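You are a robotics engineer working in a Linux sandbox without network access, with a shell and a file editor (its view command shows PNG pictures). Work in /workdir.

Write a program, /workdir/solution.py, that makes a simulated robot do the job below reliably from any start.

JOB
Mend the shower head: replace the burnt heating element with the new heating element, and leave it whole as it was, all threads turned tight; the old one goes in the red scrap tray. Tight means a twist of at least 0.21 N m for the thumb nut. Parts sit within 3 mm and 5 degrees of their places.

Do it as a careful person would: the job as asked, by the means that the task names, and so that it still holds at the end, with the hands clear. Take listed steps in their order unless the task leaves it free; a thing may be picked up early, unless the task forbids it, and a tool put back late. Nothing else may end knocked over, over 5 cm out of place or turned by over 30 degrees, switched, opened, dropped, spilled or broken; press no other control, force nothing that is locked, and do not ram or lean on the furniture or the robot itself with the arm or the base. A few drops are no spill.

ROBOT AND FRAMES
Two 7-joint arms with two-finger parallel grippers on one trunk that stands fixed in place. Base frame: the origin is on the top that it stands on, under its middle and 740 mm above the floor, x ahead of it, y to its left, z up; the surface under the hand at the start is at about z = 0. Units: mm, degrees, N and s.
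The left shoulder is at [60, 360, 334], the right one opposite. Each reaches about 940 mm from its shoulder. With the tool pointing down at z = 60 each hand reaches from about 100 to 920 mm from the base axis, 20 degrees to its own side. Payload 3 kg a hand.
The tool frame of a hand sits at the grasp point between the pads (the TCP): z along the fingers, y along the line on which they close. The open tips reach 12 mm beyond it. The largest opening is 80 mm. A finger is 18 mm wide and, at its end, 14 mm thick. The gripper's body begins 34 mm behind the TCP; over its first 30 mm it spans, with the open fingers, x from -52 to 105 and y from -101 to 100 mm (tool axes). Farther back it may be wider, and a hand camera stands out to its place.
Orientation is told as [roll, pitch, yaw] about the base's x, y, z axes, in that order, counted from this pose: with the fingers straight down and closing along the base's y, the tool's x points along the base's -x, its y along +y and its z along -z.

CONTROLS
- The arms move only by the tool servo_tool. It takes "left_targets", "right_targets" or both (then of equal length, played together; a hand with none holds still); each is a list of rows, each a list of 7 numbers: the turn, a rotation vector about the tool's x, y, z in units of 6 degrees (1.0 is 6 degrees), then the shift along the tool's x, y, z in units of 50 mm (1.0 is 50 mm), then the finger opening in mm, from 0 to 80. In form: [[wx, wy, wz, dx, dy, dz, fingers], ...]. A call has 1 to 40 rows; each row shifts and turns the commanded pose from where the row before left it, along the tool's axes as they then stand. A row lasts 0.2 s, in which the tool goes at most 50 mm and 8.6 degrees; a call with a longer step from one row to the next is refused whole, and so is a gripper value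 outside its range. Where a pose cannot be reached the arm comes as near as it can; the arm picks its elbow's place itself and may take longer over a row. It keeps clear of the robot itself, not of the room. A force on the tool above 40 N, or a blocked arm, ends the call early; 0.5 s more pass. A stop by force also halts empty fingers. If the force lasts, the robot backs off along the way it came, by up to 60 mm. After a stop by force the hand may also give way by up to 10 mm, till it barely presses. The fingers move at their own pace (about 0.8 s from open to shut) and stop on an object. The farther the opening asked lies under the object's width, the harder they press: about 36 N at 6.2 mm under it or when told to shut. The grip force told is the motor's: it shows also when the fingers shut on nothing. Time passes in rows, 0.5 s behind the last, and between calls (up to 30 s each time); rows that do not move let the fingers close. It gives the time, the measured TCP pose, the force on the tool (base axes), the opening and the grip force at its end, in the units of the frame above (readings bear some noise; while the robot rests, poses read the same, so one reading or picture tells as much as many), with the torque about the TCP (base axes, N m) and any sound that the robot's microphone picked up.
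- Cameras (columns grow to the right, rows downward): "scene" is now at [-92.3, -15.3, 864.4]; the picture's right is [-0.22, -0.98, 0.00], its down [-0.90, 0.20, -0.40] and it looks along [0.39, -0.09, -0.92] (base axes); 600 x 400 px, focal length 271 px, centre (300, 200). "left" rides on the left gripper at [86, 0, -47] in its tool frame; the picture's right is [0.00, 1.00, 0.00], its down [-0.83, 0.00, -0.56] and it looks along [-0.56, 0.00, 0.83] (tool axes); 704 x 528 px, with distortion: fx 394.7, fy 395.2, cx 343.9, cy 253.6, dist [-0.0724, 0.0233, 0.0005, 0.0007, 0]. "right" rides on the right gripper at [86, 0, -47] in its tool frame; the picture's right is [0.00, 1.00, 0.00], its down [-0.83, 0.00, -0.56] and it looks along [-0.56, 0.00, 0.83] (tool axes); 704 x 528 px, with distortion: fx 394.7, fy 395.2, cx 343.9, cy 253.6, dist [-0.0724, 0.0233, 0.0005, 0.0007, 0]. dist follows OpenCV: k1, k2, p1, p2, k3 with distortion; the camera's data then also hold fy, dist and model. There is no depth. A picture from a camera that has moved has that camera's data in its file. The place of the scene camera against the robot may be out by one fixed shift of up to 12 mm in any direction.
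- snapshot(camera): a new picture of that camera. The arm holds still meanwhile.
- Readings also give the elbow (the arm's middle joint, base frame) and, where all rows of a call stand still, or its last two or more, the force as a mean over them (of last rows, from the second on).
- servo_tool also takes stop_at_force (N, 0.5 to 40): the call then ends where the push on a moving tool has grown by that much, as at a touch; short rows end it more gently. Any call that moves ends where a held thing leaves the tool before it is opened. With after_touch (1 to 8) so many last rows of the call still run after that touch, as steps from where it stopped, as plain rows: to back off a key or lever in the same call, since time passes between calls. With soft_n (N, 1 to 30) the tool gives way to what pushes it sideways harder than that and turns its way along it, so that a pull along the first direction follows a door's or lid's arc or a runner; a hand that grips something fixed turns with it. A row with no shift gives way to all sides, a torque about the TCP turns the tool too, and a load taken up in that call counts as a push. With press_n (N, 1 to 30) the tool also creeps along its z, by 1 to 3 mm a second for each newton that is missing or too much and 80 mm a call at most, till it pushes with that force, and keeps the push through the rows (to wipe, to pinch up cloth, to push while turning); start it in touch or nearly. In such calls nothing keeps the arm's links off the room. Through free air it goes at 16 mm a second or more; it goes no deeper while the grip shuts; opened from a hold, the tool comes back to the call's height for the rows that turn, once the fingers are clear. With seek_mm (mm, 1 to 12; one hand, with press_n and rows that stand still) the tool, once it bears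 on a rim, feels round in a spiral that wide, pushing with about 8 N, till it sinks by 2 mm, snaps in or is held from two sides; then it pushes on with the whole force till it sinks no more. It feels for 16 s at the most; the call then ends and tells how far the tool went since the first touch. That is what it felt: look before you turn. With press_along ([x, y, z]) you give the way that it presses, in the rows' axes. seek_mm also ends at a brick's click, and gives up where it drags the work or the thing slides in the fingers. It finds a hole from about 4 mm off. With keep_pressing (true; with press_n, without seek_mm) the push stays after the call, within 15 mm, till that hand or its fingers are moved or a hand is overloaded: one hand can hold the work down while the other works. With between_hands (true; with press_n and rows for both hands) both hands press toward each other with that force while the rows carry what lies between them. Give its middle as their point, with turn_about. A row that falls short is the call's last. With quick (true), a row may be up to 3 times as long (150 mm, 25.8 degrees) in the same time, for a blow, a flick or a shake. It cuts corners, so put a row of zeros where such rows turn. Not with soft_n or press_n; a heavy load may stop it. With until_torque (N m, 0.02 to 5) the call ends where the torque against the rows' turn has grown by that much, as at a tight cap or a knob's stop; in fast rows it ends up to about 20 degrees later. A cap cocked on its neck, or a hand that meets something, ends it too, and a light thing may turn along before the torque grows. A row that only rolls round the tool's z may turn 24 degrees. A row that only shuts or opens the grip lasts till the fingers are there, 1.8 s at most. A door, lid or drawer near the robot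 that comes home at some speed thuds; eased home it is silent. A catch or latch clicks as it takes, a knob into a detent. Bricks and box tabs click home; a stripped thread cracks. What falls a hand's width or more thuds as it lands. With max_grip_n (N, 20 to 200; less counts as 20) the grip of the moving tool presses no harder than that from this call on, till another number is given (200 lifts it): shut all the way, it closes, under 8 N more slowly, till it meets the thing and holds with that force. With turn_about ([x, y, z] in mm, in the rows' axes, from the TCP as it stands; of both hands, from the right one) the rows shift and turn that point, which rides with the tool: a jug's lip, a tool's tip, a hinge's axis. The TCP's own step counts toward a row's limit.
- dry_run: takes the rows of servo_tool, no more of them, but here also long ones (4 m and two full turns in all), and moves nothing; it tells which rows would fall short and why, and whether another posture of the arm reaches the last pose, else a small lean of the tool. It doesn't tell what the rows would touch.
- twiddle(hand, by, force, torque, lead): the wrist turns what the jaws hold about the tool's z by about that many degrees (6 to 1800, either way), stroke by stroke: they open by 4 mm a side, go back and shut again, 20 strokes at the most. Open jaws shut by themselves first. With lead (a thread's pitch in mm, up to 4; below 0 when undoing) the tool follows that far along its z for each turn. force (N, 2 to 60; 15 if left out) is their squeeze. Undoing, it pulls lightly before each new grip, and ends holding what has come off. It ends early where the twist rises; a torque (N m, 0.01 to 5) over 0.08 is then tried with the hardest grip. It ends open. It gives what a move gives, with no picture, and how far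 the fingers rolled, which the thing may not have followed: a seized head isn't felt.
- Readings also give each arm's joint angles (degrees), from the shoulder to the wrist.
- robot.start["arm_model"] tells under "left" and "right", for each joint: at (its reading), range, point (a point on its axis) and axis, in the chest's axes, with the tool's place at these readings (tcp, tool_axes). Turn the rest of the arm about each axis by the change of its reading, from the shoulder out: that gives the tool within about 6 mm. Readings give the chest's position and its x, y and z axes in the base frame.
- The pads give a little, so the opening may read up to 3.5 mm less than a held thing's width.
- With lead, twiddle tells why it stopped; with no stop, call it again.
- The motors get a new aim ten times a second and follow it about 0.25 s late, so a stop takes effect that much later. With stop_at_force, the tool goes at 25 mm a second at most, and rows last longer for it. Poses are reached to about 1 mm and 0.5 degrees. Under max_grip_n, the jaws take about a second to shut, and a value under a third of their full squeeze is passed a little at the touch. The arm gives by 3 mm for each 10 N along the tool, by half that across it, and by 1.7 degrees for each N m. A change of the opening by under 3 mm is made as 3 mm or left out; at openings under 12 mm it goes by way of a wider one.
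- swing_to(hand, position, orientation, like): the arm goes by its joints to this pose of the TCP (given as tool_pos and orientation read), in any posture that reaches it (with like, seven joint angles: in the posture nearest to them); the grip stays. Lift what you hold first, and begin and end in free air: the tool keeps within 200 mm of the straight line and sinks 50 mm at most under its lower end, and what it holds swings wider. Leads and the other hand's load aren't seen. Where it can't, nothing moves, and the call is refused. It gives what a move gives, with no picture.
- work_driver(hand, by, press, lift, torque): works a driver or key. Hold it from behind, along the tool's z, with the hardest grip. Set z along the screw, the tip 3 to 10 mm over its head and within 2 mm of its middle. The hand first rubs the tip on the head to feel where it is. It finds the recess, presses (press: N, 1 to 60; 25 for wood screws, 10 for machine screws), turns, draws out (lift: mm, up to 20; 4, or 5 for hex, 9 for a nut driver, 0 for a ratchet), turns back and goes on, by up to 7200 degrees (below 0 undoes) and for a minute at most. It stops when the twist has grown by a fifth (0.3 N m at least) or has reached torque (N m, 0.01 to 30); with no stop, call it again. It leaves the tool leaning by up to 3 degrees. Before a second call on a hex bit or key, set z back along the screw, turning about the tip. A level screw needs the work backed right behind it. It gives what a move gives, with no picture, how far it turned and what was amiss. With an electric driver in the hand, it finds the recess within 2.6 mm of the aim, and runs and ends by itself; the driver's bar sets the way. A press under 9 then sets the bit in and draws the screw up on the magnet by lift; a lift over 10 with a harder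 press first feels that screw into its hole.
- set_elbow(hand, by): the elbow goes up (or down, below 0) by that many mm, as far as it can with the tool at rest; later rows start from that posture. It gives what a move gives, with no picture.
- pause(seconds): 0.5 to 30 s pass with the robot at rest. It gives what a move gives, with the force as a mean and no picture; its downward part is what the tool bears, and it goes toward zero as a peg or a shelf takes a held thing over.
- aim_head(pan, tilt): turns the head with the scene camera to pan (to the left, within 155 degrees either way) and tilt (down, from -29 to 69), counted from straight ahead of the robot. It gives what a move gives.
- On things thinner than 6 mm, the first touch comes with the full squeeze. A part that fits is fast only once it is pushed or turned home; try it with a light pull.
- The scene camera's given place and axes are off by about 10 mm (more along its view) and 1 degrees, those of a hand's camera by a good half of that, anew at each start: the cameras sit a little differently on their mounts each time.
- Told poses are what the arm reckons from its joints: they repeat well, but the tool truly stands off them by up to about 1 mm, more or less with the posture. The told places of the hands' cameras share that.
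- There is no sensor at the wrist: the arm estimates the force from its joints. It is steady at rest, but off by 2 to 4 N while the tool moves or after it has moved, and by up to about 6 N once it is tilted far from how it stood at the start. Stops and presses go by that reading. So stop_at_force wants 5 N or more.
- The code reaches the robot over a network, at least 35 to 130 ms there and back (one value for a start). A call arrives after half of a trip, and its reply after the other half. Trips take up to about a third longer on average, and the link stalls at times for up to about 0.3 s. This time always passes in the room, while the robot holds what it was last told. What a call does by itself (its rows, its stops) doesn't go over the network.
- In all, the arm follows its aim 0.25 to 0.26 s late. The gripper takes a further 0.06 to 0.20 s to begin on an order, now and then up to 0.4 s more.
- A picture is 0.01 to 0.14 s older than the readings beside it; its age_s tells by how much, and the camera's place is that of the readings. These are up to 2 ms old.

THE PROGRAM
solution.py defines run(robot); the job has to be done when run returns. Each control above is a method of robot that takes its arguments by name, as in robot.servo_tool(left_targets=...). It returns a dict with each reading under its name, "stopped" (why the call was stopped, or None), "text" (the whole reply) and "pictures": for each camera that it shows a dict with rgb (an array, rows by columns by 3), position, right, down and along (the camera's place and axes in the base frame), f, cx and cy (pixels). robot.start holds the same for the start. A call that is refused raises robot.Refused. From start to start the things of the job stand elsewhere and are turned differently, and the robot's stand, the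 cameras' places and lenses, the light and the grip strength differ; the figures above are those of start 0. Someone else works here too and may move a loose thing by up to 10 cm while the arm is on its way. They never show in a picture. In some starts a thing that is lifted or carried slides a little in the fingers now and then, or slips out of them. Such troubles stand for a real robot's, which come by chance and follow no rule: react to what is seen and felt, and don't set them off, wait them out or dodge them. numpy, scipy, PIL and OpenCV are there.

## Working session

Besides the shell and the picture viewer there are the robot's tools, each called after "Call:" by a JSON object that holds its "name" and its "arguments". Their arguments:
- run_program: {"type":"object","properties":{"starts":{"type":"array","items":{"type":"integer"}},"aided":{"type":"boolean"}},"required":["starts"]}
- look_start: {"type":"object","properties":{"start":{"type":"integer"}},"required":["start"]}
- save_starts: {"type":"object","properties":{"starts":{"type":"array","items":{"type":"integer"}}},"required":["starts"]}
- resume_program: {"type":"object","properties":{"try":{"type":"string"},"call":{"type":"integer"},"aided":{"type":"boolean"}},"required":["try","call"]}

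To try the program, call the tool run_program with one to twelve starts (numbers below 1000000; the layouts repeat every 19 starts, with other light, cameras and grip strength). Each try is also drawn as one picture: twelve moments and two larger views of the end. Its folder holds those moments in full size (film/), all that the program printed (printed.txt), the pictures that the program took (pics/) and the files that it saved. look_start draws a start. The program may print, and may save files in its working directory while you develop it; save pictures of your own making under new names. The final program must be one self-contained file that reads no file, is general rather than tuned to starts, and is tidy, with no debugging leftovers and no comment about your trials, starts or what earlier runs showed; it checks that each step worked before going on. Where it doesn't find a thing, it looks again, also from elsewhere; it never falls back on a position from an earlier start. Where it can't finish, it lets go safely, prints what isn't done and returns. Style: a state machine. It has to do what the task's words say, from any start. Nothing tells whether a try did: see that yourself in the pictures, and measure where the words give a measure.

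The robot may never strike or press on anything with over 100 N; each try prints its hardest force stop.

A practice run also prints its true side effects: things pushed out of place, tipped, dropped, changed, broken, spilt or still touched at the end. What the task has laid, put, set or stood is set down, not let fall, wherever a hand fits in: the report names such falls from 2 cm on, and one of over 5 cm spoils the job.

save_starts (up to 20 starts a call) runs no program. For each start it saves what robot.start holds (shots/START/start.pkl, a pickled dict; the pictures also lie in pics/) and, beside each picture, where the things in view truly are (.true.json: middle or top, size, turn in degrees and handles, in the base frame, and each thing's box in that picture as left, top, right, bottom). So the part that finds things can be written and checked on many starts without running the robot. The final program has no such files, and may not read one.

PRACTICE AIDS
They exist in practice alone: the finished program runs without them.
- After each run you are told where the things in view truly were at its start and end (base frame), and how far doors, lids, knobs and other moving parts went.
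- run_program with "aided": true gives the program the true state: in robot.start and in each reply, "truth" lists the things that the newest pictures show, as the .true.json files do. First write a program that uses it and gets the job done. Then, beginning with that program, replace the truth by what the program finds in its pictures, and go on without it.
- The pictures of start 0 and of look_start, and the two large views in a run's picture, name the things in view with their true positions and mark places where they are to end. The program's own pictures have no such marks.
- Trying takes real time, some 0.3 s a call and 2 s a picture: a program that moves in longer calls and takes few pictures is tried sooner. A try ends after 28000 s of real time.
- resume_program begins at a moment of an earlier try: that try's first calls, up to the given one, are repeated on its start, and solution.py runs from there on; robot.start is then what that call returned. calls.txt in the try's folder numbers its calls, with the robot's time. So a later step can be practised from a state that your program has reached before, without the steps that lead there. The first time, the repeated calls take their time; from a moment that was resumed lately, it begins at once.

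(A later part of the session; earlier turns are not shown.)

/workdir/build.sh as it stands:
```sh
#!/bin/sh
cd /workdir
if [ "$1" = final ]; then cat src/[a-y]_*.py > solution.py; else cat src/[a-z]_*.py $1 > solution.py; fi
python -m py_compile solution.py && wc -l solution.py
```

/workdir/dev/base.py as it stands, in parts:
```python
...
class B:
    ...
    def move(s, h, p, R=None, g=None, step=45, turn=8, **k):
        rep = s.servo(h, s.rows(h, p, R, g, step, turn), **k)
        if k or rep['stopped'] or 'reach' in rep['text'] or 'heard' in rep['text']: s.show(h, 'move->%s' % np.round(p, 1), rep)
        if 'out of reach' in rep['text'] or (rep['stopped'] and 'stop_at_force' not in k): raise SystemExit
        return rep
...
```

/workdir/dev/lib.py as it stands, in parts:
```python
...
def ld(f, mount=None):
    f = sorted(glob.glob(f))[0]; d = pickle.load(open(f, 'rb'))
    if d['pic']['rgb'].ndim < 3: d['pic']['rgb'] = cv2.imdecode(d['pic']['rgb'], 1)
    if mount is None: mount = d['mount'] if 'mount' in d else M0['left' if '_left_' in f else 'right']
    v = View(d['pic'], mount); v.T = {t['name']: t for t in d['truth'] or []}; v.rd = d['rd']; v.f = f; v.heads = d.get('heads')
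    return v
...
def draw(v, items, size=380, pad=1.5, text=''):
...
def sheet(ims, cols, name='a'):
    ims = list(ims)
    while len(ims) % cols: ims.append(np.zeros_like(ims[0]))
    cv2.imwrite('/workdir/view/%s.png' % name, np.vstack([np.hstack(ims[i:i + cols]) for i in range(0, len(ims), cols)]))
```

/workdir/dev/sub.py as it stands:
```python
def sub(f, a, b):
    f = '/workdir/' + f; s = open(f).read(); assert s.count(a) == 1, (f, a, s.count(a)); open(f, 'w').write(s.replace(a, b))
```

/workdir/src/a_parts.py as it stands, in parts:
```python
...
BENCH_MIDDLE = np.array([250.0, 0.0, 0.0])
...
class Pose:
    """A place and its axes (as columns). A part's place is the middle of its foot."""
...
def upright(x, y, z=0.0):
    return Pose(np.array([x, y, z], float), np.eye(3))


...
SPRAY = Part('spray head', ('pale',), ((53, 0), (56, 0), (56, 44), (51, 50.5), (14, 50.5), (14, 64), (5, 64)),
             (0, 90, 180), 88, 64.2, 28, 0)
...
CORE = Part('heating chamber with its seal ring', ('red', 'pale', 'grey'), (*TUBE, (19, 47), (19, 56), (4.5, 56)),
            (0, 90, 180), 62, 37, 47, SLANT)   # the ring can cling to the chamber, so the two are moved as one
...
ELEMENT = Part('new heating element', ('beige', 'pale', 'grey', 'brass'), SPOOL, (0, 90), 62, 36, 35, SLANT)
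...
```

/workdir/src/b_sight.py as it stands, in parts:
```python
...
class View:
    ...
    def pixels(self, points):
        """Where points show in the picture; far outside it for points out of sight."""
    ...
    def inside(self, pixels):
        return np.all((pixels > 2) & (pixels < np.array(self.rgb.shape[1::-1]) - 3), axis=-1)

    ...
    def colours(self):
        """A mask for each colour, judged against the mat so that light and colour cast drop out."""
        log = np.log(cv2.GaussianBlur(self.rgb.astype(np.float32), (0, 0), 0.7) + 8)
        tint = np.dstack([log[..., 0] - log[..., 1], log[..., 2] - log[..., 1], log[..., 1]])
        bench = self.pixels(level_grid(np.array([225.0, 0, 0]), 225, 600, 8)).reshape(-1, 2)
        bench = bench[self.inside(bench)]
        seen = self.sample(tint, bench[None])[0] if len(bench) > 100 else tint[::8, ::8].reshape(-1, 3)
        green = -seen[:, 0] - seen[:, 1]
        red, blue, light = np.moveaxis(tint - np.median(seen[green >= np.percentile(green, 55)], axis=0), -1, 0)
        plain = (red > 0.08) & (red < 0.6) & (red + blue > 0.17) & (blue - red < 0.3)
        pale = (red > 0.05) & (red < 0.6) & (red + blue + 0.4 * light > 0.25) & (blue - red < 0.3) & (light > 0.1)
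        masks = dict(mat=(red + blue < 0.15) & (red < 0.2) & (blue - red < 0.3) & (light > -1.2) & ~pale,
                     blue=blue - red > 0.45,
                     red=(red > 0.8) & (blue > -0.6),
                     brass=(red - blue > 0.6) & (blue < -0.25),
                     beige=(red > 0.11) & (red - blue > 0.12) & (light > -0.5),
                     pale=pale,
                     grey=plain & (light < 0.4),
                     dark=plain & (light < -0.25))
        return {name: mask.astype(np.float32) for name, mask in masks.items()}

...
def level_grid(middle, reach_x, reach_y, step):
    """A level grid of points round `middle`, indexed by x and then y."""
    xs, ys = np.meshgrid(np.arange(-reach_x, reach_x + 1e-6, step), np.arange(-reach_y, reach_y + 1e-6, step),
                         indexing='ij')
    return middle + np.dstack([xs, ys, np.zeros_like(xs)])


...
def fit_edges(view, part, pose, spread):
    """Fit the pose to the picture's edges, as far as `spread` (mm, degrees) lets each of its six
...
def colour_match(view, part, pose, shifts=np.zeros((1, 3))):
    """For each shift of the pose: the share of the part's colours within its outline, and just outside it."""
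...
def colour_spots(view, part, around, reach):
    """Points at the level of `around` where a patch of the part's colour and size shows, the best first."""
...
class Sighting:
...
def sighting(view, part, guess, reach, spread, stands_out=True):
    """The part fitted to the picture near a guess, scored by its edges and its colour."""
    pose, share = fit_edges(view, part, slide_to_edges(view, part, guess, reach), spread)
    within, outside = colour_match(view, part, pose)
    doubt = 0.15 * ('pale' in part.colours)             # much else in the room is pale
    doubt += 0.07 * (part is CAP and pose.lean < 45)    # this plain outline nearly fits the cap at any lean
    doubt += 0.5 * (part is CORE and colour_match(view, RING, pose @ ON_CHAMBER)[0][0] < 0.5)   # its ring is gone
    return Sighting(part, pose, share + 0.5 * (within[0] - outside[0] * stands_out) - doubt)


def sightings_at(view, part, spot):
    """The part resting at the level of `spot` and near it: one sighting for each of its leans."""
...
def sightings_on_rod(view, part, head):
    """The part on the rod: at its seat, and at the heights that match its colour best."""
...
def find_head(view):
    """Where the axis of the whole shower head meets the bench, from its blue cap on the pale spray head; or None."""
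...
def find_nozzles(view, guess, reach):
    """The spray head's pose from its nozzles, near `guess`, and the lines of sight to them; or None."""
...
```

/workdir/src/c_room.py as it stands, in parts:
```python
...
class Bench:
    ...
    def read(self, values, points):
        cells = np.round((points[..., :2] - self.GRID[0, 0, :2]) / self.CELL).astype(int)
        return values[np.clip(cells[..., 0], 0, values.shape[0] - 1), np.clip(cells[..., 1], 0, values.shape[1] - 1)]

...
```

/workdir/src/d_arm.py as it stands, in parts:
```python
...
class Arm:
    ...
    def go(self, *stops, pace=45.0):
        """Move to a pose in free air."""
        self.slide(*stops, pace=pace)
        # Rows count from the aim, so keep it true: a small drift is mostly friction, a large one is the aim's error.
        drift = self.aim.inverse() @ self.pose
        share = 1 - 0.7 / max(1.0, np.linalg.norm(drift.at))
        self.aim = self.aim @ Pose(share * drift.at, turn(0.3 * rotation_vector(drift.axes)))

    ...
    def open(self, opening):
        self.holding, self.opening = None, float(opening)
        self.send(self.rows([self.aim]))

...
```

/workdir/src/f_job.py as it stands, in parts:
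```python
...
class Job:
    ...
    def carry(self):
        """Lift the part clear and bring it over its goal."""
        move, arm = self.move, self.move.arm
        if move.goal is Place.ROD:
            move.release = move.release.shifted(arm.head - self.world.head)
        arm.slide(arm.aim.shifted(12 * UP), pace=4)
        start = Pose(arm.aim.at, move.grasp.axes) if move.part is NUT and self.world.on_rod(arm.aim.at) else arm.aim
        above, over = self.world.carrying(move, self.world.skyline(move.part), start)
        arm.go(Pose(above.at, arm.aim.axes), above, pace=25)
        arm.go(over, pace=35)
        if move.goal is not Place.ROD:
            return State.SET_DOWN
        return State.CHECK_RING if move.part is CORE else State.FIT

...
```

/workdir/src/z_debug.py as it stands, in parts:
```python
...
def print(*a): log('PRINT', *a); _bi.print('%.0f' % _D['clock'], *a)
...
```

```bash
cd /workdir; cat src/z_debug.py; cat dev/t6.py; cat dev/t7.py; cat dev/lib.py
```

```text
# ------------------------------------------------------------------ DEBUG (not part of the final file)
import pickle as _pk, builtins as _bi, traceback as _tb, io as _io, zlib as _zl, base64 as _b64, time as _tm
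np.set_printoptions(suppress=True, linewidth=200, precision=1)
_LOG = open('log.txt', 'w')
_D = dict(clock=0.0, n=0, calls=0, truth={}, job=None, rd={}, saved={}, resume=None)
_PARTS = {p.name: p for p in (CAP, NUT, SPRAY, FILTER, RING, CHAMBER, CORE, BURNT, ELEMENT)}
def log(*a): _bi.print('%6.1f #%d' % (_D['clock'], _D['calls']), *a, file=_LOG, flush=True)
def print(*a): log('PRINT', *a); _bi.print('%.0f' % _D['clock'], *a)
class _Spy:
    def __init__(s, robot): s._r = robot; s.start = robot.start; s.Refused = robot.Refused
    def __getattr__(s, name):
        def call(**k):
            _D['calls'] += 1
            try: rep = getattr(s._r, name)(**k)
            except s.Refused as e: log('REFUSED', name, str(e)[:200]); raise
            _D['clock'] = rep.get('clock', _D['clock'])
            extra = ' / '.join(l for l in rep['text'].split('\n') if not l.startswith(('left_', 'right_', 'clock', 'chest', 'head pan')) and 'joints allow' not in l and 'stops so far' not in l and 'as much as was asked' not in l)[:160]
            if name == 'servo_tool':
                h = 'left' if 'left_targets' in k else 'right'; _D['rd'] = {a: b for a, b in rep.items() if a not in ('pictures', 'text', 'truth')}
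                opts = {a: b for a, b in k.items() if 'targets' not in a and a != 'press_along'}
                log('   ', h[0], len(k[h + '_targets']), opts or '', 'p', rep[h + '_tool_pos'], 'o', rep[h + '_orientation'], 'F', rep[h + '_wrist_force'], 'Tz', rep[h + '_ft_torque'][2], 'gap', rep[h + '_finger_gap'], extra)
            elif name == 'swing_to':
                h = k['hand']; log('    swing', h[0], rep[h + '_tool_pos'], rep[h + '_joint angles'], extra)
            elif name == 'dry_run':
                if 'every row is in reach' not in rep['text']: log('    dry', list(k)[0][0], extra)
            elif name == 'snapshot':
                _D['n'] += 1; cam = k['camera']; job = _D['job']
                t = rep.get('truth') or []
                if isinstance(t, dict): t = t.get('things', t)
                _D['truth'] = {x['name']: x for x in t}
                mount = job.scene_mount if cam == 'scene' else job.arms[cam == 'right'].mount
                pic = dict(rep['pictures'][cam]); pic['rgb'] = cv2.imencode('.png', np.asarray(pic['rgb']))[1]
                name_ = 'my%03d_%s_%s_%s' % (_D['n'], cam, _D.get('state'), job.move.part.name.replace(' ', '-') if job.move else '')
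                _pk.dump(dict(pic=pic, truth=t, rd=_D['rd'], mount=np.array(mount), heads=[a.head for a in job.arms]), open(name_ + '.pkl', 'wb'))
                log('    snap', name_)
            return rep
        return call
def _true(part):
    t = _D['truth'].get({ELEMENT: 'heating element', CORE: 'heating chamber'}.get(part, part.name))
    return t and 'TRUE %s foot %s tilt %s' % (t['centre'], t['foot_top_z'][0], t['tilt'])
class _P(_pk.Pickler):
    def persistent_id(s, o):
        if isinstance(o, Part): return ('part', o.name)
        if isinstance(o, _Spy): return ('robot',)
        if isinstance(o, Enum): return ('enum', type(o).__name__, o.name)
        if isinstance(o, type) and globals().get(o.__name__) is o and o.__module__ == __name__: return ('cls', o.__name__)
        if isinstance(o, Bench): return ('bench',)
        if isinstance(o, dict) and 'text' in o: return ('reply', {a: b for a, b in o.items() if a not in ('pictures', 'truth', 'text')})
def _save(job, name):
    b = _io.BytesIO(); _P(b, 4).dump(job)
    with open('states.pk', 'ab') as f:
        if job.world and _D.get('bench') is not job.world.bench:
            _D['bench'] = job.world.bench; _pk.dump(('bench', 0, _zl.compress(_pk.dumps(job.world.bench.__dict__))), f)
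        _pk.dump((name, _D['calls'], b.getvalue()), f)
def _load(robot, blob):
    name, calls, data, bench = _pk.loads(_b64.b64decode(blob))
    class U(_pk.Unpickler):
        def persistent_load(s, i):
            if i[0] == 'part': return _PARTS[i[1]]
            if i[0] == 'robot': return robot
            if i[0] == 'enum': return globals()[i[1]][i[2]]
            if i[0] == 'cls': return globals()[i[1]]
            if i[0] == 'reply': return dict(i[1], text='')
            b = Bench.__new__(Bench); b.__dict__.update(_pk.loads(_zl.decompress(bench))); return b
    _D['calls'] = calls
    return U(_io.BytesIO(data)).load(), State[name.upper()]
def _state(name):
    f = getattr(Job, name)
    def g(self):
        if _D['resume']:
            s, _D['resume'] = _D['resume'], None
            return s
        _D['state'] = name; _D['job'] = self; log(name.upper(), self.move.part.name if self.move else '')
        _save(self, name); t0 = _tm.process_time()
        nxt = f(self)
        if name == 'choose' and nxt is State.APPROACH:
            m = self.move; log('  move', m.part.name, m.goal.name, m.arm.side, m.grasp.at, m.arm.polar(m.grasp)[4:], '->', m.release.at, m.arm.polar(m.release)[4:], 'cost %d cpu %.1f' % (m.cost, _tm.process_time() - t0))
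        if name == 'calibrate': log('  cal', self.rough_head, [(a.mount.round(2).tolist(), a.head) for a in self.arms])
        return nxt
    setattr(Job, name, g)
for _s in State:
    if _s is not State.END: _state(_s.name.lower())
def _spy(name, fmt):
    f = globals()[name]
    def g(*a, **k):
        out = f(*a, **k); log('  ', name, fmt(a, out)); return out
    globals()[name] = g
_spy('find_nozzles', lambda a, o: o and '%s lean %.2f n %d' % (o[0].at, o[0].lean, len(o[1])))
_best = best_of
def best_of(sightings, *a):
    S = list(sightings); part = S and max(S, key=lambda s: s.score).part; shown = []
    for s in sorted(S, key=lambda s: -s.score):
        if len(shown) < 2 and all(math.dist(s.pose.at, o.pose.at) > 3 for o in shown): shown.append(s)
    log('   best', part and part.name[-12:], ' | '.join('%s lean %.0f %.2f' % (s.pose(s.part.middle), s.pose.lean, s.score) for s in shown), part and _true(part))
    return _best(S, *a)
_BLOB = None
def run(robot):
    try:
        if _BLOB:
            job, _D['resume'] = _load(_Spy(robot), _BLOB); job.run()
        else: Job(_Spy(robot)).run()
    except Exception: print(_tb.format_exc()[-900:])
exec(open('/workdir/dev/lib.py').read())
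F={'now':('pale','brass','grey'),'beige':('pale','brass','grey','beige')}
name='heating element'
fs=sorted(glob.glob('/workdir/runs/04[3-9]_*/my*approach_new*')+glob.glob('/workdir/runs/05[01]_*/my*approach_new*')[:6]+glob.glob('/workdir/runs/055_*/my0[0-6]*approach_new*'))
V=[v for v in map(ld,fs) if name in v.T and v.rgb.shape[1]==704]
for lying in (0,1):
  for k,co in F.items():
    P=replace(ELEMENT,colours=co); R=[]
    for v in V:
        t=v.T[name]
        if (45<t['tilt']<135)!=lying: continue
        s=max(sightings_at(v,P,np.array([*t['centre'][:2],0.])),key=lambda s:s.score)
        R.append((s.score,math.dist(s.pose(P.middle)[:2],t['centre'][:2]),s.outside))
    R=np.array(R); print(lying,k,len(R),np.percentile(R[:,0],[0,10,50,100]),np.percentile(R[:,1],[50,90,100]),np.sort(R[:,2])[-3:])
V=[ld(f) for f in sorted(glob.glob('/workdir/runs/0[45]*/my*scene_map*'))]
for k,co in F.items():
    P=replace(ELEMENT,colours=co); R=[]
    for v in V:
        t=v.T.get('heating element')
        if not t: continue
        S=[sighting(v,P,upright(*spot[:2]),12,(3,3,0,0,0,0)) for spot in colour_spots(v,P,BENCH_MIDDLE+P.middle,600)[:8]]
        R.append((max([s.score for s in S if math.dist(s.pose.at[:2],t['centre'][:2])<40],default=0),max([s.score for s in S if math.dist(s.pose.at[:2],t['centre'][:2])>=40],default=0)))
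    R=np.array(R); print('scene',k,len(R),np.percentile(R[:,0],[0,10,50,100]),np.percentile(R[:,1],[50,90,100]))
exec(open('/workdir/dev/lib.py').read())
import sys
def data(name,runs='0[45][0-9]'):
    C='/tmp/t7_%s.pk'%name.replace(' ','')
    if os.path.exists(C): fs=pickle.load(open(C,'rb'))
    else:
        fs=[]
        for f in sorted(glob.glob('/workdir/runs/05[1-9]*/my0[0-9][0-9]*')+glob.glob('/workdir/runs/05[6-9]*/my1*')+glob.glob('/workdir/runs/043*/my*')):
            if 'scene' in f or not('search' in f or name.replace(' ','-') in f) or '054_' in f or ('055_' in f and 'search' in f): continue
            v=ld(f); t=v.T.get(name)
            if t and t['centre'][2]<20 and v.inside(v.pixels(np.array(t['centre']))) and math.dist(v.camera.at,t['centre'])<330: fs.append(f)
        pickle.dump(fs,open(C,'wb'))
    return [ld(f) for f in fs]
def conf(V,P,name):
    C=Counter(); bad=[]; H=[]
    for v in V:
        t=v.T[name]; tl=min((0,90,141,180),key=lambda l:abs(l-t['tilt']))
        if P.symmetric and tl==180: tl=0
        S=sorted(sightings_at(v,P,np.array([*t['centre'][:2],0.])+[2,-2,0]),key=lambda s:-s.score); s=S[0]; l=round(s.pose.lean)
        C[tl,l]+=1
        if tl!=l: bad.append((v,s))
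        right=[x for x in S if round(x.pose.lean)==tl][0]; H.append((tl,right.score,right.score-max(x.score for x in S if x is not right)))
    H=np.array(H); print(sorted(C.items()))
    for l in sorted(set(H[:,0])): h=H[H[:,0]==l]; print('  lean',l,len(h),'score',np.percentile(h[:,1],[0,10,50]),'margin',np.percentile(h[:,2],[0,10,50]))
    return bad
if __name__=='__main__':
    V=data('end cap'); bad=conf(V,CAP,'end cap')
    sheet([draw(v,[(CAP,s.pose)],size=200,pad=1.7,text='true %d got %d'%(v.T['end cap']['tilt'],s.pose.lean)) for v,s in bad[:12]],6)
import glob, pickle, os, numpy as np, cv2
np.set_printoptions(suppress=True, linewidth=160, precision=2)
for f in sorted(glob.glob('/workdir/src/[a-y]_*.py')): exec(compile(open(f).read(), f, 'exec'))
def ld(f, mount=None):
    f = sorted(glob.glob(f))[0]; d = pickle.load(open(f, 'rb'))
    if d['pic']['rgb'].ndim < 3: d['pic']['rgb'] = cv2.imdecode(d['pic']['rgb'], 1)
    if mount is None: mount = d['mount'] if 'mount' in d else M0['left' if '_left_' in f else 'right']
    v = View(d['pic'], mount); v.T = {t['name']: t for t in d['truth'] or []}; v.rd = d['rd']; v.f = f; v.heads = d.get('heads')
    return v
M0 = {'left': np.array([-0.06,0.27,0.39,-4.19,1.91,-0.98]), 'right': np.array([-0.31,0.19,-0.06,-5.26,2.2,-5.82])}
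def draw(v, items, size=380, pad=1.5, text=''):
    part, pose = items[0]
    c = v.pixels(pose(part.height / 2 * UP)); r = max(12, pad * max(part.radius, part.height/2) * v.focal[0] / np.linalg.norm(pose(part.height / 2 * UP) - v.camera.at))
    s = size / (2 * r); A = np.array([[s, 0, size / 2 - s * c[0]], [0, s, size / 2 - s * c[1]]])
    im = cv2.warpAffine(np.ascontiguousarray(v.rgb[:, :, ::-1]), A, (size, size), flags=cv2.INTER_CUBIC)
    for k, (part, pose) in enumerate(items):
        for p in drawn_edges(v, part, pose)[1]:
            cv2.circle(im, tuple(int(a) for a in (A @ [p[0], p[1], 1]) * 4), 5, [(255, 0, 255), (0, 255, 255)][k % 2], -1, cv2.LINE_AA, 2)
    if v.rgb.shape[1] == 704: im = cv2.rotate(im, cv2.ROTATE_180)
    cv2.putText(im, text, (3, 14), 0, 0.45, (255, 255, 0))
    return im
def sheet(ims, cols, name='a'):
    ims = list(ims)
    while len(ims) % cols: ims.append(np.zeros_like(ims[0]))
    cv2.imwrite('/workdir/view/%s.png' % name, np.vstack([np.hstack(ims[i:i + cols]) for i in range(0, len(ims), cols)]))
```

```bash
cd /workdir; cat > /tmp/a.py <<'E'
exec(open('/workdir/dev/lib.py').read())
fs=sorted(glob.glob('/workdir/runs/070_start96/my*let_go_spray-head.pkl'))
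ims=[]
for f in fs:
    v=ld(f); t=v.T['spray head']
    pose=upright(*t['centre'][:2],t['foot_top_z'][0])
    s=sighting(v,SPRAY,pose,9,(3,3,0,0,0,10))
    p,share=fit_edges(v,SPRAY,pose,(3,3,0,0,0,10))
    w,o=colour_match(v,SPRAY,p)
    print(os.path.basename(f),t['centre'],round(s.score,2),round(share,2),w,o)
    ims.append(draw(v,[(SPRAY,s.pose)],size=240,text='%.2f'%s.score))
sheet(ims,4)
E
python /tmp/a.py
```

```text
my015_right_let_go_spray-head.pkl [452.0, -340.0, 32.0] 0.74 0.42 [0.94] [0.]
my037_right_let_go_spray-head.pkl [270.0, 89.0, 120.0] 0.55 0.49 [0.42] [0.]
my054_right_let_go_spray-head.pkl [431.0, 220.0, 32.0] 0.72 0.49 [0.77] [0.02]
my057_right_let_go_spray-head.pkl [270.0, 89.0, 120.0] 0.59 0.44 [0.56] [0.]
my090_right_let_go_spray-head.pkl [431.0, 221.0, 32.0] 0.6 0.49 [0.57] [0.03]
my093_right_let_go_spray-head.pkl [270.0, 90.0, 120.0] 0.49 0.45 [0.36] [0.]
my110_right_let_go_spray-head.pkl [432.0, 219.0, 32.0] 0.4 0.49 [0.16] [0.04]
my115_right_let_go_spray-head.pkl [270.0, 91.0, 120.0] 0.8 0.48 [0.94] [0.]
```

View /workdir/view/a.png

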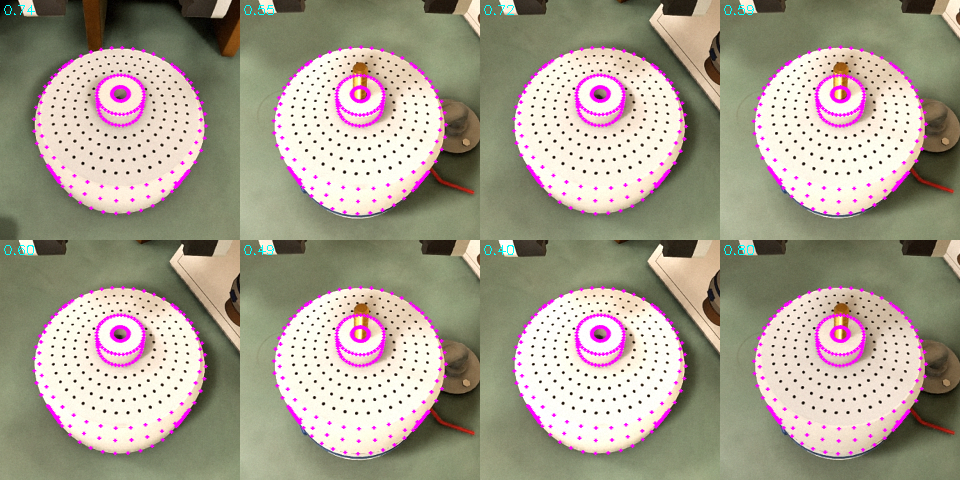

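```bash
cd /workdir; python - <<'E'
import sys; sys.path.insert(0,'dev')
from sub import sub
sub('src/b_sight.py',"""        masks = dict(mat=""","""        pale |= self.rgb.min(axis=2) > 215   # overexposed, it has no tint left
        masks = dict(mat=""")
E
python /tmp/a.py
cat > /tmp/b.py <<'E'
exec(open('/workdir/dev/lib.py').read())
fs=sorted(glob.glob('/workdir/runs/06[0-9]_*/my*let_go_spray-head.pkl')+glob.glob('/workdir/runs/070_*/my*let_go_spray-head.pkl'))
R=[]
for f in fs:
    v=ld(f); t=v.T.get('spray head')
    if not t or t['tilt']>5: continue
    pose=upright(*t['centre'][:2],t['foot_top_z'][0])
    s=sighting(v,SPRAY,pose,9,(3,3,0,0,0,10))
    w,o=colour_match(v,SPRAY,s.pose)
    R.append((s.score,w[0],o[0],f[14:]))
R.sort()
print(len(R))
for r in R[:10]: print('%.2f %.2f %.2f %s'%r)
print(np.percentile([r[0] for r in R],[0,10,50,100]))
E
python /tmp/b.py
```

```text
my015_right_let_go_spray-head.pkl [452.0, -340.0, 32.0] 0.74 0.42 [0.94] [0.]
my037_right_let_go_spray-head.pkl [270.0, 89.0, 120.0] 0.79 0.49 [0.91] [0.]
my054_right_let_go_spray-head.pkl [431.0, 220.0, 32.0] 0.81 0.49 [0.95] [0.02]
my057_right_let_go_spray-head.pkl [270.0, 89.0, 120.0] 0.77 0.44 [0.93] [0.]
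my090_right_let_go_spray-head.pkl [431.0, 221.0, 32.0] 0.8 0.49 [0.96] [0.03]
my093_right_let_go_spray-head.pkl [270.0, 90.0, 120.0] 0.78 0.45 [0.93] [0.]
my110_right_let_go_spray-head.pkl [432.0, 219.0, 32.0] 0.8 0.49 [0.96] [0.04]
my115_right_let_go_spray-head.pkl [270.0, 91.0, 120.0] 0.8 0.48 [0.94] [0.]
78
0.67 0.69 0.02 061_start49/my036_left_let_go_spray-head.pkl
0.68 0.76 0.06 061_start68/my040_left_let_go_spray-head.pkl
0.72 0.87 0.00 070_start92/my039_left_let_go_spray-head.pkl
0.72 0.89 0.00 061_start54/my033_left_let_go_spray-head.pkl
0.73 0.87 0.00 068_start76/my034_left_let_go_spray-head.pkl
0.74 0.87 0.00 068_start84/my037_right_let_go_spray-head.pkl
0.74 0.84 0.00 070_start94/my038_left_let_go_spray-head.pkl
0.74 0.81 0.00 068_start79/my043_left_let_go_spray-head.pkl
0.74 0.94 0.00 070_start96/my015_right_let_go_spray-head.pkl
0.75 0.89 0.00 061_start55/my033_left_let_go_spray-head.pkl
[0.67 0.74 0.79 0.85]
```

```bash
cd /workdir; python - <<'E'
import sys; sys.path.insert(0,'dev')
from sub import sub
sub('src/b_sight.py',"""    return Sighting(part, pose, share + 0.5""","""    nozzles = part is SPRAY and find_nozzles(view, pose, 3)
    doubt -= 0.2 * bool(nozzles and math.dist(nozzles[0].at, pose.at) < 3)                      # its own faint edges
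    return Sighting(part, pose, share + 0.5""")
E
python - <<'E'
import sys; sys.path.insert(0,'/workdir/dev')
import os; os.chdir('/workdir')
from sub import sub
sub('src/b_sight.py',"""    nozzles = part is SPRAY and find_nozzles(view, pose, 3)
    doubt -= 0.2 * bool(nozzles and math.dist(nozzles[0].at, pose.at) < 3)                      # its own faint edges
""","""    nozzles = part is SPRAY and find_nozzles(view, pose, 3)   # they show better than its white edges do
    doubt -= 0.2 * bool(nozzles and math.dist(nozzles[0].at, pose.at) < 3)
""")
E
time python /tmp/b.py
cat > /tmp/c.py <<'E'
exec(open('/workdir/dev/lib.py').read())
import time
fs=sorted(glob.glob('/workdir/runs/070_*/my*let_go_spray-head.pkl'))[:14]
for f in fs:
    v=ld(f); t=v.T.get('spray head')
    if not t or t['tilt']>5: continue
    t0=time.process_time()
    at=np.array([*t['centre'][:2],0.])
    S=list(sightings_at(v,SPRAY,at))
    if t['centre'][2]>100: S+=list(sightings_on_rod(v,SPRAY,at))
    S.sort(key=lambda s:-s.score)
    print(t['centre'],'%.1fs'%(time.process_time()-t0),[(s.pose.at.round().tolist(),round(s.pose.lean),round(s.score,2)) for s in S[:3]])
E
python /tmp/c.py
```

```text
78
0.87 0.69 0.02 061_start49/my036_left_let_go_spray-head.pkl
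0.88 0.76 0.06 061_start68/my040_left_let_go_spray-head.pkl
0.92 0.87 0.00 070_start92/my039_left_let_go_spray-head.pkl
0.92 0.89 0.00 061_start54/my033_left_let_go_spray-head.pkl
0.93 0.87 0.00 068_start76/my034_left_let_go_spray-head.pkl
0.94 0.87 0.00 068_start84/my037_right_let_go_spray-head.pkl
0.94 0.84 0.00 070_start94/my038_left_let_go_spray-head.pkl
0.94 0.81 0.00 068_start79/my043_left_let_go_spray-head.pkl
0.94 0.94 0.00 070_start96/my015_right_let_go_spray-head.pkl
0.95 0.89 0.00 061_start55/my033_left_let_go_spray-head.pkl
[0.87 0.94 0.99 1.05]
[451.0, 300.0, 32.0] 0.3s [([450.0, 300.0, -0.0], 0, np.float64(1.02)), ([449.0, 314.0, 56.0], 90, np.float64(0.43)), ([446.0, 298.0, 64.0], 180, np.float64(0.41))]
[270.0, -210.0, 120.0] 0.6s [([269.0, -210.0, 88.0], 0, np.float64(1.0)), ([267.0, -209.0, 91.0], 1, np.float64(0.63)), ([269.0, -211.0, 93.0], 0, np.float64(0.51))]
[451.0, 400.0, 32.0] 0.4s [([451.0, 401.0, -0.0], 0, np.float64(1.04)), ([446.0, 404.0, 64.0], 180, np.float64(0.41)), ([456.0, 398.0, 56.0], 90, np.float64(0.34))]
[270.0, -11.0, 120.0] 0.6s [([270.0, -10.0, 88.0], 0, np.float64(0.94)), ([268.0, -9.0, 90.0], 1, np.float64(0.6)), ([270.0, -10.0, 93.0], 0, np.float64(0.51))]
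[169.0, -181.0, 32.0] 0.4s [([169.0, -181.0, -0.0], 0, np.float64(1.01)), ([173.0, -172.0, 64.0], 180, np.float64(0.47)), ([148.0, -175.0, 56.0], 90, np.float64(0.41))]
[270.0, -11.0, 120.0] 0.6s [([270.0, -10.0, 88.0], 0, np.float64(0.99)), ([271.0, -10.0, 90.0], 0, np.float64(0.73)), ([270.0, -10.0, 93.0], 1, np.float64(0.55))]
[450.0, 360.0, 32.0] 0.3s [([450.0, 360.0, -0.0], 0, np.float64(1.0)), ([446.0, 364.0, 64.0], 180, np.float64(0.41)), ([456.0, 366.0, 56.0], 90, np.float64(0.37))]
[270.0, -110.0, 120.0] 0.6s [([270.0, -110.0, 88.0], 0, np.float64(0.96)), ([268.0, -109.0, 91.0], 1, np.float64(0.53)), ([270.0, -110.0, 93.0], 1, np.float64(0.49))]
[89.0, -162.0, 32.0] 0.4s [([89.0, -161.0, -0.0], 0, np.float64(1.05)), ([85.0, -158.0, 64.0], 180, np.float64(0.4)), ([65.0, -158.0, 56.0], 90, np.float64(0.37))]
[220.0, -10.0, 120.0] 0.6s [([219.0, -10.0, 88.0], 0, np.float64(0.92)), ([220.0, -8.0, 90.0], 1, np.float64(0.62)), ([219.0, -10.0, 94.0], 1, np.float64(0.53))]
[451.0, 400.0, 32.0] 0.3s [([451.0, 401.0, 0.0], 0, np.float64(1.03)), ([447.0, 396.0, 64.0], 180, np.float64(0.4)), ([454.0, 410.0, 56.0], 90, np.float64(0.38))]
[271.0, 40.0, 120.0] 0.6s [([271.0, 41.0, 88.0], 0, np.float64(0.96)), ([269.0, 41.0, 90.0], 1, np.float64(0.82)), ([271.0, 41.0, 94.0], 1, np.float64(0.46))]
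[451.0, 360.0, 32.0] 0.3s [([450.0, 360.0, -0.0], 0, np.float64(1.02)), ([446.0, 356.0, 64.0], 180, np.float64(0.42)), ([441.0, 378.0, 56.0], 90, np.float64(0.38))]
[270.0, -10.0, 120.0] 0.5s [([269.0, -10.0, 88.0], 0, np.float64(0.94)), ([269.0, -10.0, 88.0], 0, np.float64(0.83)), ([269.0, -10.0, 92.0], 0, np.float64(0.49))]
real	0m8.748s
user	0m6.928s
sys	0m0.657s
```

```bash
cd /workdir; time python dev/t6.py 2>&1 | tail -8
```

```text
Traceback (most recent call last):
  File "/workdir/dev/t6.py", line 13, in <module>
    R.append((s.score,math.dist(s.pose(P.middle)[:2],t['centre'][:2]),s.outside))
                                                                      ^^^^^^^^^
AttributeError: 'Sighting' object has no attribute 'outside'
real	0m1.487s
user	0m1.337s
sys	0m0.218s
```

```bash
cd /workdir; cat > /tmp/d.py <<'E'
exec(open('/workdir/dev/lib.py').read())
fs=sorted(glob.glob('/workdir/runs/06[0-9]_*/my*scene_map*')+glob.glob('/workdir/runs/070_*/my*scene_map*'))
R=[]
for f in fs:
    v=ld(f); t=v.T.get('heating element')
    w=(v.rgb.min(axis=2)>215)
    g=v.pixels(level_grid(np.array([250.,0,0]),150,450,4)).reshape(-1,2); g=g[v.inside(g)].round().astype(int)
    S=[sighting(v,ELEMENT,upright(*spot[:2]),12,(3,3,0,0,0,0)) for spot in colour_spots(v,ELEMENT,BENCH_MIDDLE+ELEMENT.middle,600)[:8]]
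    if not t: continue
    R.append((max([s.score for s in S if math.dist(s.pose.at[:2],t['centre'][:2])<40],default=0),max([s.score for s in S if math.dist(s.pose.at[:2],t['centre'][:2])>=40],default=0),w[g[:,1],g[:,0]].mean(),find_head(v) is not None))
R=np.array(R); print(len(R)); print(np.percentile(R,[0,10,50,90,100],axis=0))
for name,P,key in (('heating element',ELEMENT,'new-heating'),('heating chamber',CORE,'heating-chamber')):
    R=[]
    for f in sorted(glob.glob('/workdir/runs/06[6-9]_*/my*approach_%s*'%key)+glob.glob('/workdir/runs/070_*/my*approach_%s*'%key)):
        v=ld(f); t=v.T.get(name)
        if not t or t['tilt']>5: continue
        s=max(sightings_at(v,P,np.array([*t['centre'][:2],0.])),key=lambda s:s.score)
        R.append((s.score,math.dist(s.pose(P.middle)[:2],t['centre'][:2]),s.pose.lean))
    R=np.array(R); print(name,len(R)); print(np.percentile(R,[0,10,50,90,100],axis=0))
E
time python /tmp/d.py
```

```text
36
[[0.75 0.43 0.   1.  ]
 [0.94 0.52 0.   1.  ]
 [1.01 0.58 0.03 1.  ]
 [1.07 0.63 0.06 1.  ]
 [1.15 0.75 0.08 1.  ]]
heating element 31
[[0.88 0.15 0.  ]
 [0.98 0.49 0.  ]
 [1.04 1.04 0.  ]
 [1.07 1.91 0.  ]
 [1.1  2.24 0.  ]]
heating chamber 32
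[[ 0.23  0.26  0.  ]
 [ 0.29  0.66  0.  ]
 [ 1.1   1.    0.  ]
 [ 1.14  2.22  0.  ]
 [ 1.16  6.64 90.  ]]
real	0m31.650s
user	0m29.253s
sys	0m1.094s
```

```bash
cd /workdir; python - <<'E'
import sys; sys.path.insert(0,'dev')
from sub import sub
sub('src/f_job.py',"""        arm.go(Pose(above.at, arm.aim.axes), above, pace=25)
        arm.go(over, pace=35)
""","""        arm.go(Pose(above.at, arm.aim.axes), above, pace=12 if move.part is CORE else 25)   # its ring lies loose
        arm.go(over, pace=15 if move.part is CORE else 35)
""")
E
./build.sh; cat dev/audit.py
```

```text
1731 solution.py
import sys,re,glob,os,pickle
for run in sys.argv[1:]:
  for d in sorted(glob.glob('/workdir/runs/%s_start*'%run),key=lambda d:int(d.split('start')[1])):
    L=open(d+'/log.txt').read().split('\n'); out=[]; goal=None; state=None; tz=[]; ev=[]; last=''
    for i,l in enumerate(L):
        if '  move ' in l: goal='ROD' in l; name=l.split('  move ')[1].split(' ROD')[0]
        m=re.match(r'\s*[\d.]+ #\d+ ([A-Z_]{3,}) ',l)
        if m and m[1]!='PRINT':
            if state=='SCREW' and m[1]=='LET_GO': out.append('Tz%.2f'%(tz[-1]))
            state=m[1]
        if ' Tz ' in l: tz.append(float(l.split(' Tz ')[1].split()[0])); last=l
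        if ' snap my' in l: pic=l.split(' snap ')[1].strip()
        if state=='CHECK_RING' and ' best ' in l:
            at=[float(x) for x in re.search(r'\[(.*?)\]',l)[1].split()]; p=[float(x) for x in re.search(r'p \[(.*?)\]',last)[1].split(',')]
            out.append('(off %.1f)'%((at[0]-p[0])**2+(at[1]-p[1])**2)**.5)
        if state=='LET_GO' and goal and ' best ' in l:
            t=re.search(r'TRUE \[(.*?)\] foot (\S+) tilt (\S+)',l); out.append('%s/%s'%(t[2].replace('.0',''),t[3]) if t else '?')
            if 'with its' in name:
                r=[t for t in pickle.load(open(d+'/'+pic+'.pkl','rb'))['truth'] if t['name']=='seal ring']
                out.append('ring%d/%s'%(r[0]['foot_top_z'][0],r[0]['tilt']) if r else 'ring?')
        if 'heard: snap' in l and state in('PRESS','FIT'): out.append('snap')
        if 'crack' in l: ev.append('CRACK '+l[:8])
        if 'leant on' in l: ev.append('LEAN '+l[:8])
        if 'PRINT' in l and 'mended' not in l:
            nxt=next((x for x in L[i:] if ' best ' in x and 'TRUE' in x),'')
            ev.append('\n      %s [%s] at %s -> %s'%(l.split('PRINT')[1][:60]+l[:7],state,(re.search(r'p (\[.*?\])',last) or 'xx')[1],nxt.split('TRUE')[-1]))
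    print(os.path.basename(d),*out,*ev)
```

Call:
{"name": "run_program", "arguments": {"starts": [96,97,98,79,100,101,102,103,104,105,106,107], "aided": true}}

```text
start 96: the program ran to its end; ended at 851 s after 499 calls; force stops 0; side effects: none; picture: runs/073_start96/film.png
truly, at the start (base frame, mm): heating element middle [209.0, 197.0, 21.0], turned 29.0 degrees; spray head middle [270.0, 90.0, 120.0], turned -90.0 degrees; thumb nut middle [270.0, 90.0, 158.0], turned -90.0 degrees; end cap middle [270.0, 90.0, 175.0], turned -90.0 degrees; scrap top [320.0, -210.0, 4.0], turned -90.0 degrees; putty tin middle [640.0, -430.0, 146.0], turned -90.0 degrees
truly, at the end (base frame, mm): filter screen middle [270.0, 90.0, 126.0], turned -76.0 degrees; spray head middle [270.0, 90.0, 120.0], turned -93.0 degrees; thumb nut middle [270.0, 90.0, 158.0], turned -53.0 degrees; end cap middle [270.0, 90.0, 175.0], turned -90.0 degrees; burnt heating element middle [315.0, -199.0, 25.0], turned -94.0 degrees; scrap top [320.0, -210.0, 4.0], turned -90.0 degrees
416 new heating element: a pose is out of reach
851 The shower head is mended, and the burnt element lies in the scrap tray.

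start 97: the program ran to its end; ended at 816 s after 410 calls; force stops 0; side effects: none; picture: runs/073_start97/film.png
truly, at the start (base frame, mm): heating element middle [328.0, 359.0, 21.0], turned -144.0 degrees; spray head middle [220.0, 40.0, 120.0], turned -90.0 degrees; thumb nut middle [220.0, 40.0, 158.0], turned -90.0 degrees; end cap middle [220.0, 40.0, 175.0], turned -90.0 degrees; scrap top [270.0, -260.0, 4.0], turned -90.0 degrees; washer tin middle [590.0, 500.0, 159.0], turned -90.0 degrees; grease tin middle [590.0, 630.0, 139.0], turned -90.0 degrees; putty tin middle [590.0, -480.0, 146.0], turned -90.0 degrees; shower leaflet middle [501.0, 31.0, 133.0], turned -88.0 degrees
truly, at the end (base frame, mm): spray head middle [221.0, 40.0, 120.0], turned -90.0 degrees; thumb nut middle [220.0, 40.0, 158.0], turned -57.0 degrees; end cap middle [220.0, 40.0, 175.0], turned -84.0 degrees; burnt heating element middle [265.0, -264.0, 25.0], turned 27.0 degrees; scrap top [270.0, -260.0, 4.0], turned -90.0 degrees
816 The shower head is mended, and the burnt element lies in the scrap tray.

start 98: the program ran to its end; ended at 816 s after 418 calls; force stops 0; side effects: none; picture: runs/073_start98/film.png
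truly, at the start (base frame, mm): heating element middle [384.0, 307.0, 21.0], turned 61.0 degrees; spray head middle [220.0, 40.0, 120.0], turned -90.0 degrees; thumb nut middle [220.0, 40.0, 158.0], turned -90.0 degrees; end cap middle [220.0, 40.0, 175.0], turned -90.0 degrees; scrap top [270.0, -260.0, 4.0], turned -90.0 degrees; washer tin middle [590.0, 500.0, 159.0], turned -90.0 degrees; putty tin middle [590.0, -480.0, 146.0], turned -90.0 degrees; shower leaflet middle [517.0, 11.0, 133.0], turned -84.0 degrees
truly, at the end (base frame, mm): spray head middle [220.0, 39.0, 120.0], turned -87.0 degrees; thumb nut middle [220.0, 40.0, 158.0], turned 11.0 degrees; end cap middle [220.0, 40.0, 175.0], turned -89.0 degrees; burnt heating element middle [266.0, -255.0, 25.0], turned -103.0 degrees; scrap top [270.0, -260.0, 4.0], turned -90.0 degrees
816 The shower head is mended, and the burnt element lies in the scrap tray.

start 79: the program ran to its end; ended at 801 s after 436 calls; force stops 0; side effects: none; picture: runs/073_start79/film.png
truly, at the start (base frame, mm): heating element middle [384.0, 307.0, 21.0], turned 61.0 degrees; spray head middle [220.0, 40.0, 120.0], turned -90.0 degrees; thumb nut middle [220.0, 40.0, 158.0], turned -90.0 degrees; end cap middle [220.0, 40.0, 175.0], turned -90.0 degrees; scrap top [270.0, -260.0, 4.0], turned -90.0 degrees; putty tin middle [590.0, -480.0, 146.0], turned -90.0 degrees; washer tin middle [590.0, 500.0, 159.0], turned -90.0 degrees; shower leaflet middle [517.0, 11.0, 133.0], turned -84.0 degrees
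truly, at the end (base frame, mm): filter screen middle [220.0, 40.0, 126.0], turned -83.0 degrees; spray head middle [220.0, 39.0, 120.0], turned -90.0 degrees; thumb nut middle [220.0, 40.0, 158.0], turned 9.0 degrees; end cap middle [220.0, 40.0, 175.0], turned -100.0 degrees; burnt heating element middle [269.0, -261.0, 25.0], turned -104.0 degrees; scrap top [270.0, -260.0, 4.0], turned -90.0 degrees
800 The shower head is mended, and the burnt element lies in the scrap tray.

start 100: the program ran to its end; ended at 783 s after 410 calls; force stops 0; side effects: none; picture: runs/073_start100/film.png
truly, at the start (base frame, mm): heating element middle [302.0, 185.0, 21.0], turned -169.0 degrees; spray head middle [220.0, 40.0, 120.0], turned -90.0 degrees; thumb nut middle [220.0, 40.0, 158.0], turned -90.0 degrees; end cap middle [220.0, 40.0, 175.0], turned -90.0 degrees; scrap top [270.0, -260.0, 4.0], turned -90.0 degrees; shower leaflet middle [537.0, 51.0, 133.0], turned -92.0 degrees; washer tin middle [590.0, 500.0, 159.0], turned -90.0 degrees
truly, at the end (base frame, mm): spray head middle [219.0, 40.0, 120.0], turned -90.0 degrees; thumb nut middle [220.0, 40.0, 158.0], turned 5.0 degrees; end cap middle [220.0, 40.0, 175.0], turned -89.0 degrees; burnt heating element middle [269.0, -260.0, 25.0], turned -133.0 degrees; scrap top [270.0, -260.0, 4.0], turned -90.0 degrees
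782 The shower head is mended, and the burnt element lies in the scrap tray.

start 101: the program ran to its end; ended at 859 s after 460 calls; force stops 0; side effects: none; picture: runs/073_start101/film.png
truly, at the start (base frame, mm): heating element middle [250.0, -211.0, 21.0], turned -38.0 degrees; spray head middle [270.0, -110.0, 120.0], turned -90.0 degrees; thumb nut middle [270.0, -110.0, 158.0], turned -90.0 degrees; end cap middle [270.0, -110.0, 175.0], turned -90.0 degrees; scrap top [320.0, -410.0, 4.0], turned -90.0 degrees; shower leaflet middle [585.0, -110.0, 133.0], turned -83.0 degrees; putty tin middle [640.0, -630.0, 146.0], turned -90.0 degrees; red scrap tray middle [320.0, -410.0, 14.0], turned -90.0 degrees
truly, at the end (base frame, mm): spray head middle [270.0, -110.0, 120.0], turned -89.0 degrees; thumb nut middle [270.0, -110.0, 158.0], turned -62.0 degrees; end cap middle [270.0, -110.0, 175.0], turned -87.0 degrees; burnt heating element middle [317.0, -410.0, 25.0], turned -151.0 degrees; scrap top [320.0, -410.0, 4.0], turned -90.0 degrees
612 thumb nut: the fingers shut to 0 mm
859 The shower head is mended, and the burnt element lies in the scrap tray.

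start 102: the program ran to its end; ended at 796 s after 451 calls; force stops 0; side effects: none; picture: runs/073_start102/film.png
truly, at the start (base frame, mm): heating element middle [84.0, 168.0, 21.0], turned 29.0 degrees; spray head middle [270.0, 90.0, 120.0], turned -90.0 degrees; thumb nut middle [270.0, 90.0, 158.0], turned -90.0 degrees; end cap middle [270.0, 90.0, 175.0], turned -90.0 degrees; scrap top [320.0, -210.0, 4.0], turned -90.0 degrees; washer tin middle [640.0, 550.0, 159.0], turned -90.0 degrees; shower leaflet middle [543.0, 102.0, 133.0], turned -97.0 degrees; putty tin middle [640.0, -430.0, 146.0], turned -90.0 degrees; grease tin middle [640.0, 680.0, 139.0], turned -90.0 degrees
truly, at the end (base frame, mm): spray head middle [270.0, 91.0, 120.0], turned -92.0 degrees; thumb nut middle [270.0, 90.0, 158.0], turned 105.0 degrees; end cap middle [270.0, 90.0, 175.0], turned -90.0 degrees; burnt heating element middle [310.0, -201.0, 25.0], turned -164.0 degrees; scrap top [320.0, -210.0, 4.0], turned -90.0 degrees
730 end cap: it slipped out of the fingers
796 The shower head is mended, and the burnt element lies in the scrap tray.

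start 103: the program ran to its end; ended at 887 s after 495 calls; force stops 0; side effects: none; picture: runs/073_start103/film.png
truly, at the start (base frame, mm): heating element middle [428.0, 202.0, 21.0], turned 119.0 degrees; spray head middle [270.0, -60.0, 120.0], turned -90.0 degrees; thumb nut middle [270.0, -60.0, 158.0], turned -90.0 degrees; end cap middle [270.0, -60.0, 175.0], turned -90.0 degrees; scrap top [320.0, -360.0, 4.0], turned -90.0 degrees; shower leaflet middle [573.0, -92.0, 133.0], turned -91.0 degrees; washer tin middle [640.0, 400.0, 159.0], turned -90.0 degrees
truly, at the end (base frame, mm): spray head middle [270.0, -60.0, 120.0], turned -97.0 degrees; thumb nut middle [270.0, -60.0, 158.0], turned -15.0 degrees; end cap middle [270.0, -60.0, 175.0], turned -96.0 degrees; burnt heating element middle [314.0, -356.0, 25.0], turned -149.0 degrees; scrap top [320.0, -360.0, 4.0], turned -90.0 degrees
887 The shower head is mended, and the burnt element lies in the scrap tray.

start 104: the program ran to its end; ended at 965 s after 570 calls; force stops 0; side effects: none; picture: runs/073_start104/film.png
truly, at the start (base frame, mm): heating element middle [319.0, 299.0, 21.0], turned 25.0 degrees; spray head middle [220.0, 40.0, 120.0], turned -90.0 degrees; thumb nut middle [220.0, 40.0, 158.0], turned -90.0 degrees; end cap middle [220.0, 40.0, 175.0], turned -90.0 degrees; scrap top [270.0, -260.0, 4.0], turned -90.0 degrees; putty tin middle [590.0, -480.0, 146.0], turned -90.0 degrees; washer tin middle [590.0, 500.0, 159.0], turned -90.0 degrees; shower leaflet middle [529.0, 11.0, 133.0], turned -92.0 degrees
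truly, at the end (base frame, mm): spray head middle [220.0, 40.0, 120.0], turned -90.0 degrees; thumb nut middle [220.0, 40.0, 158.0], turned -79.0 degrees; end cap middle [220.0, 40.0, 175.0], turned -85.0 degrees; burnt heating element middle [261.0, -255.0, 25.0], turned 17.0 degrees; scrap top [270.0, -260.0, 4.0], turned -90.0 degrees
454 new heating element: it slipped out of the fingers
461 The thumb nut has been moved.
965 The shower head is mended, and the burnt element lies in the scrap tray.

start 105: the program ran to its end; ended at 998 s after 504 calls; force stops 0; side effects: none; picture: runs/073_start105/film.png
truly, at the start (base frame, mm): heating element middle [333.0, 197.0, 21.0], turned -104.0 degrees; spray head middle [270.0, 40.0, 120.0], turned -90.0 degrees; thumb nut middle [270.0, 40.0, 158.0], turned -90.0 degrees; end cap middle [270.0, 40.0, 175.0], turned -90.0 degrees; scrap top [320.0, -260.0, 4.0], turned -90.0 degrees; washer tin middle [640.0, 500.0, 159.0], turned -90.0 degrees; shower leaflet middle [608.0, 37.0, 133.0], turned -84.0 degrees; putty tin middle [640.0, -480.0, 146.0], turned -90.0 degrees
truly, at the end (base frame, mm): spray head middle [271.0, 40.0, 120.0], turned -112.0 degrees; thumb nut middle [270.0, 40.0, 158.0], turned 102.0 degrees; end cap middle [270.0, 40.0, 175.0], turned 19.0 degrees; burnt heating element middle [315.0, -260.0, 25.0], turned -128.0 degrees; scrap top [320.0, -260.0, 4.0], turned -90.0 degrees
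481 heating chamber with its seal ring: the ring has shifted
686 filter screen: it slipped out of the fingers
763 spray head: the fingers shut to 0 mm
998 The shower head is mended, and the burnt element lies in the scrap tray.

start 106: the program ran to its end; ended at 841 s after 541 calls; force stops 0; side effects: none; picture: runs/073_start106/film.png
truly, at the start (base frame, mm): heating element middle [84.0, 156.0, 21.0], turned -111.0 degrees; spray head middle [220.0, 140.0, 120.0], turned -90.0 degrees; thumb nut middle [220.0, 140.0, 158.0], turned -90.0 degrees; end cap middle [220.0, 140.0, 175.0], turned -90.0 degrees; scrap top [270.0, -160.0, 4.0], turned -90.0 degrees; shower leaflet middle [501.0, 130.0, 133.0], turned -97.0 degrees; washer tin middle [590.0, 600.0, 159.0], turned -90.0 degrees
truly, at the end (base frame, mm): spray head middle [220.0, 139.0, 120.0], turned 162.0 degrees; thumb nut middle [220.0, 140.0, 158.0], turned -11.0 degrees; end cap middle [220.0, 140.0, 175.0], turned -88.0 degrees; burnt heating element middle [271.0, -156.0, 25.0], turned -64.0 degrees; scrap top [270.0, -160.0, 4.0], turned -90.0 degrees; putty tin middle [590.0, -380.0, 146.0], turned -90.0 degrees
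841 The shower head is mended, and the burnt element lies in the scrap tray.

start 107: the program ran to its end; ended at 897 s after 460 calls; force stops 0; side effects: none; picture: runs/073_start107/film.png
truly, at the start (base frame, mm): heating element middle [96.0, 147.0, 21.0], turned -9.0 degrees; spray head middle [270.0, -210.0, 120.0], turned -90.0 degrees; thumb nut middle [270.0, -210.0, 158.0], turned -90.0 degrees; end cap middle [270.0, -210.0, 175.0], turned -90.0 degrees; scrap top [320.0, -510.0, 4.0], turned -90.0 degrees; red scrap tray middle [320.0, -510.0, 14.0], turned -90.0 degrees; shower leaflet middle [590.0, -189.0, 133.0], turned -100.0 degrees; putty tin middle [640.0, -730.0, 146.0], turned -90.0 degrees; washer tin middle [640.0, 250.0, 159.0], turned -90.0 degrees
truly, at the end (base frame, mm): spray head middle [270.0, -209.0, 120.0], turned -92.0 degrees; thumb nut middle [270.0, -210.0, 158.0], turned -1.0 degrees; end cap middle [270.0, -210.0, 175.0], turned 33.0 degrees; burnt heating element middle [310.0, -499.0, 25.0], turned -154.0 degrees; scrap top [320.0, -510.0, 4.0], turned -90.0 degrees
785 end cap: it slipped out of the fingers
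897 The shower head is mended, and the burnt element lies in the scrap tray.
```

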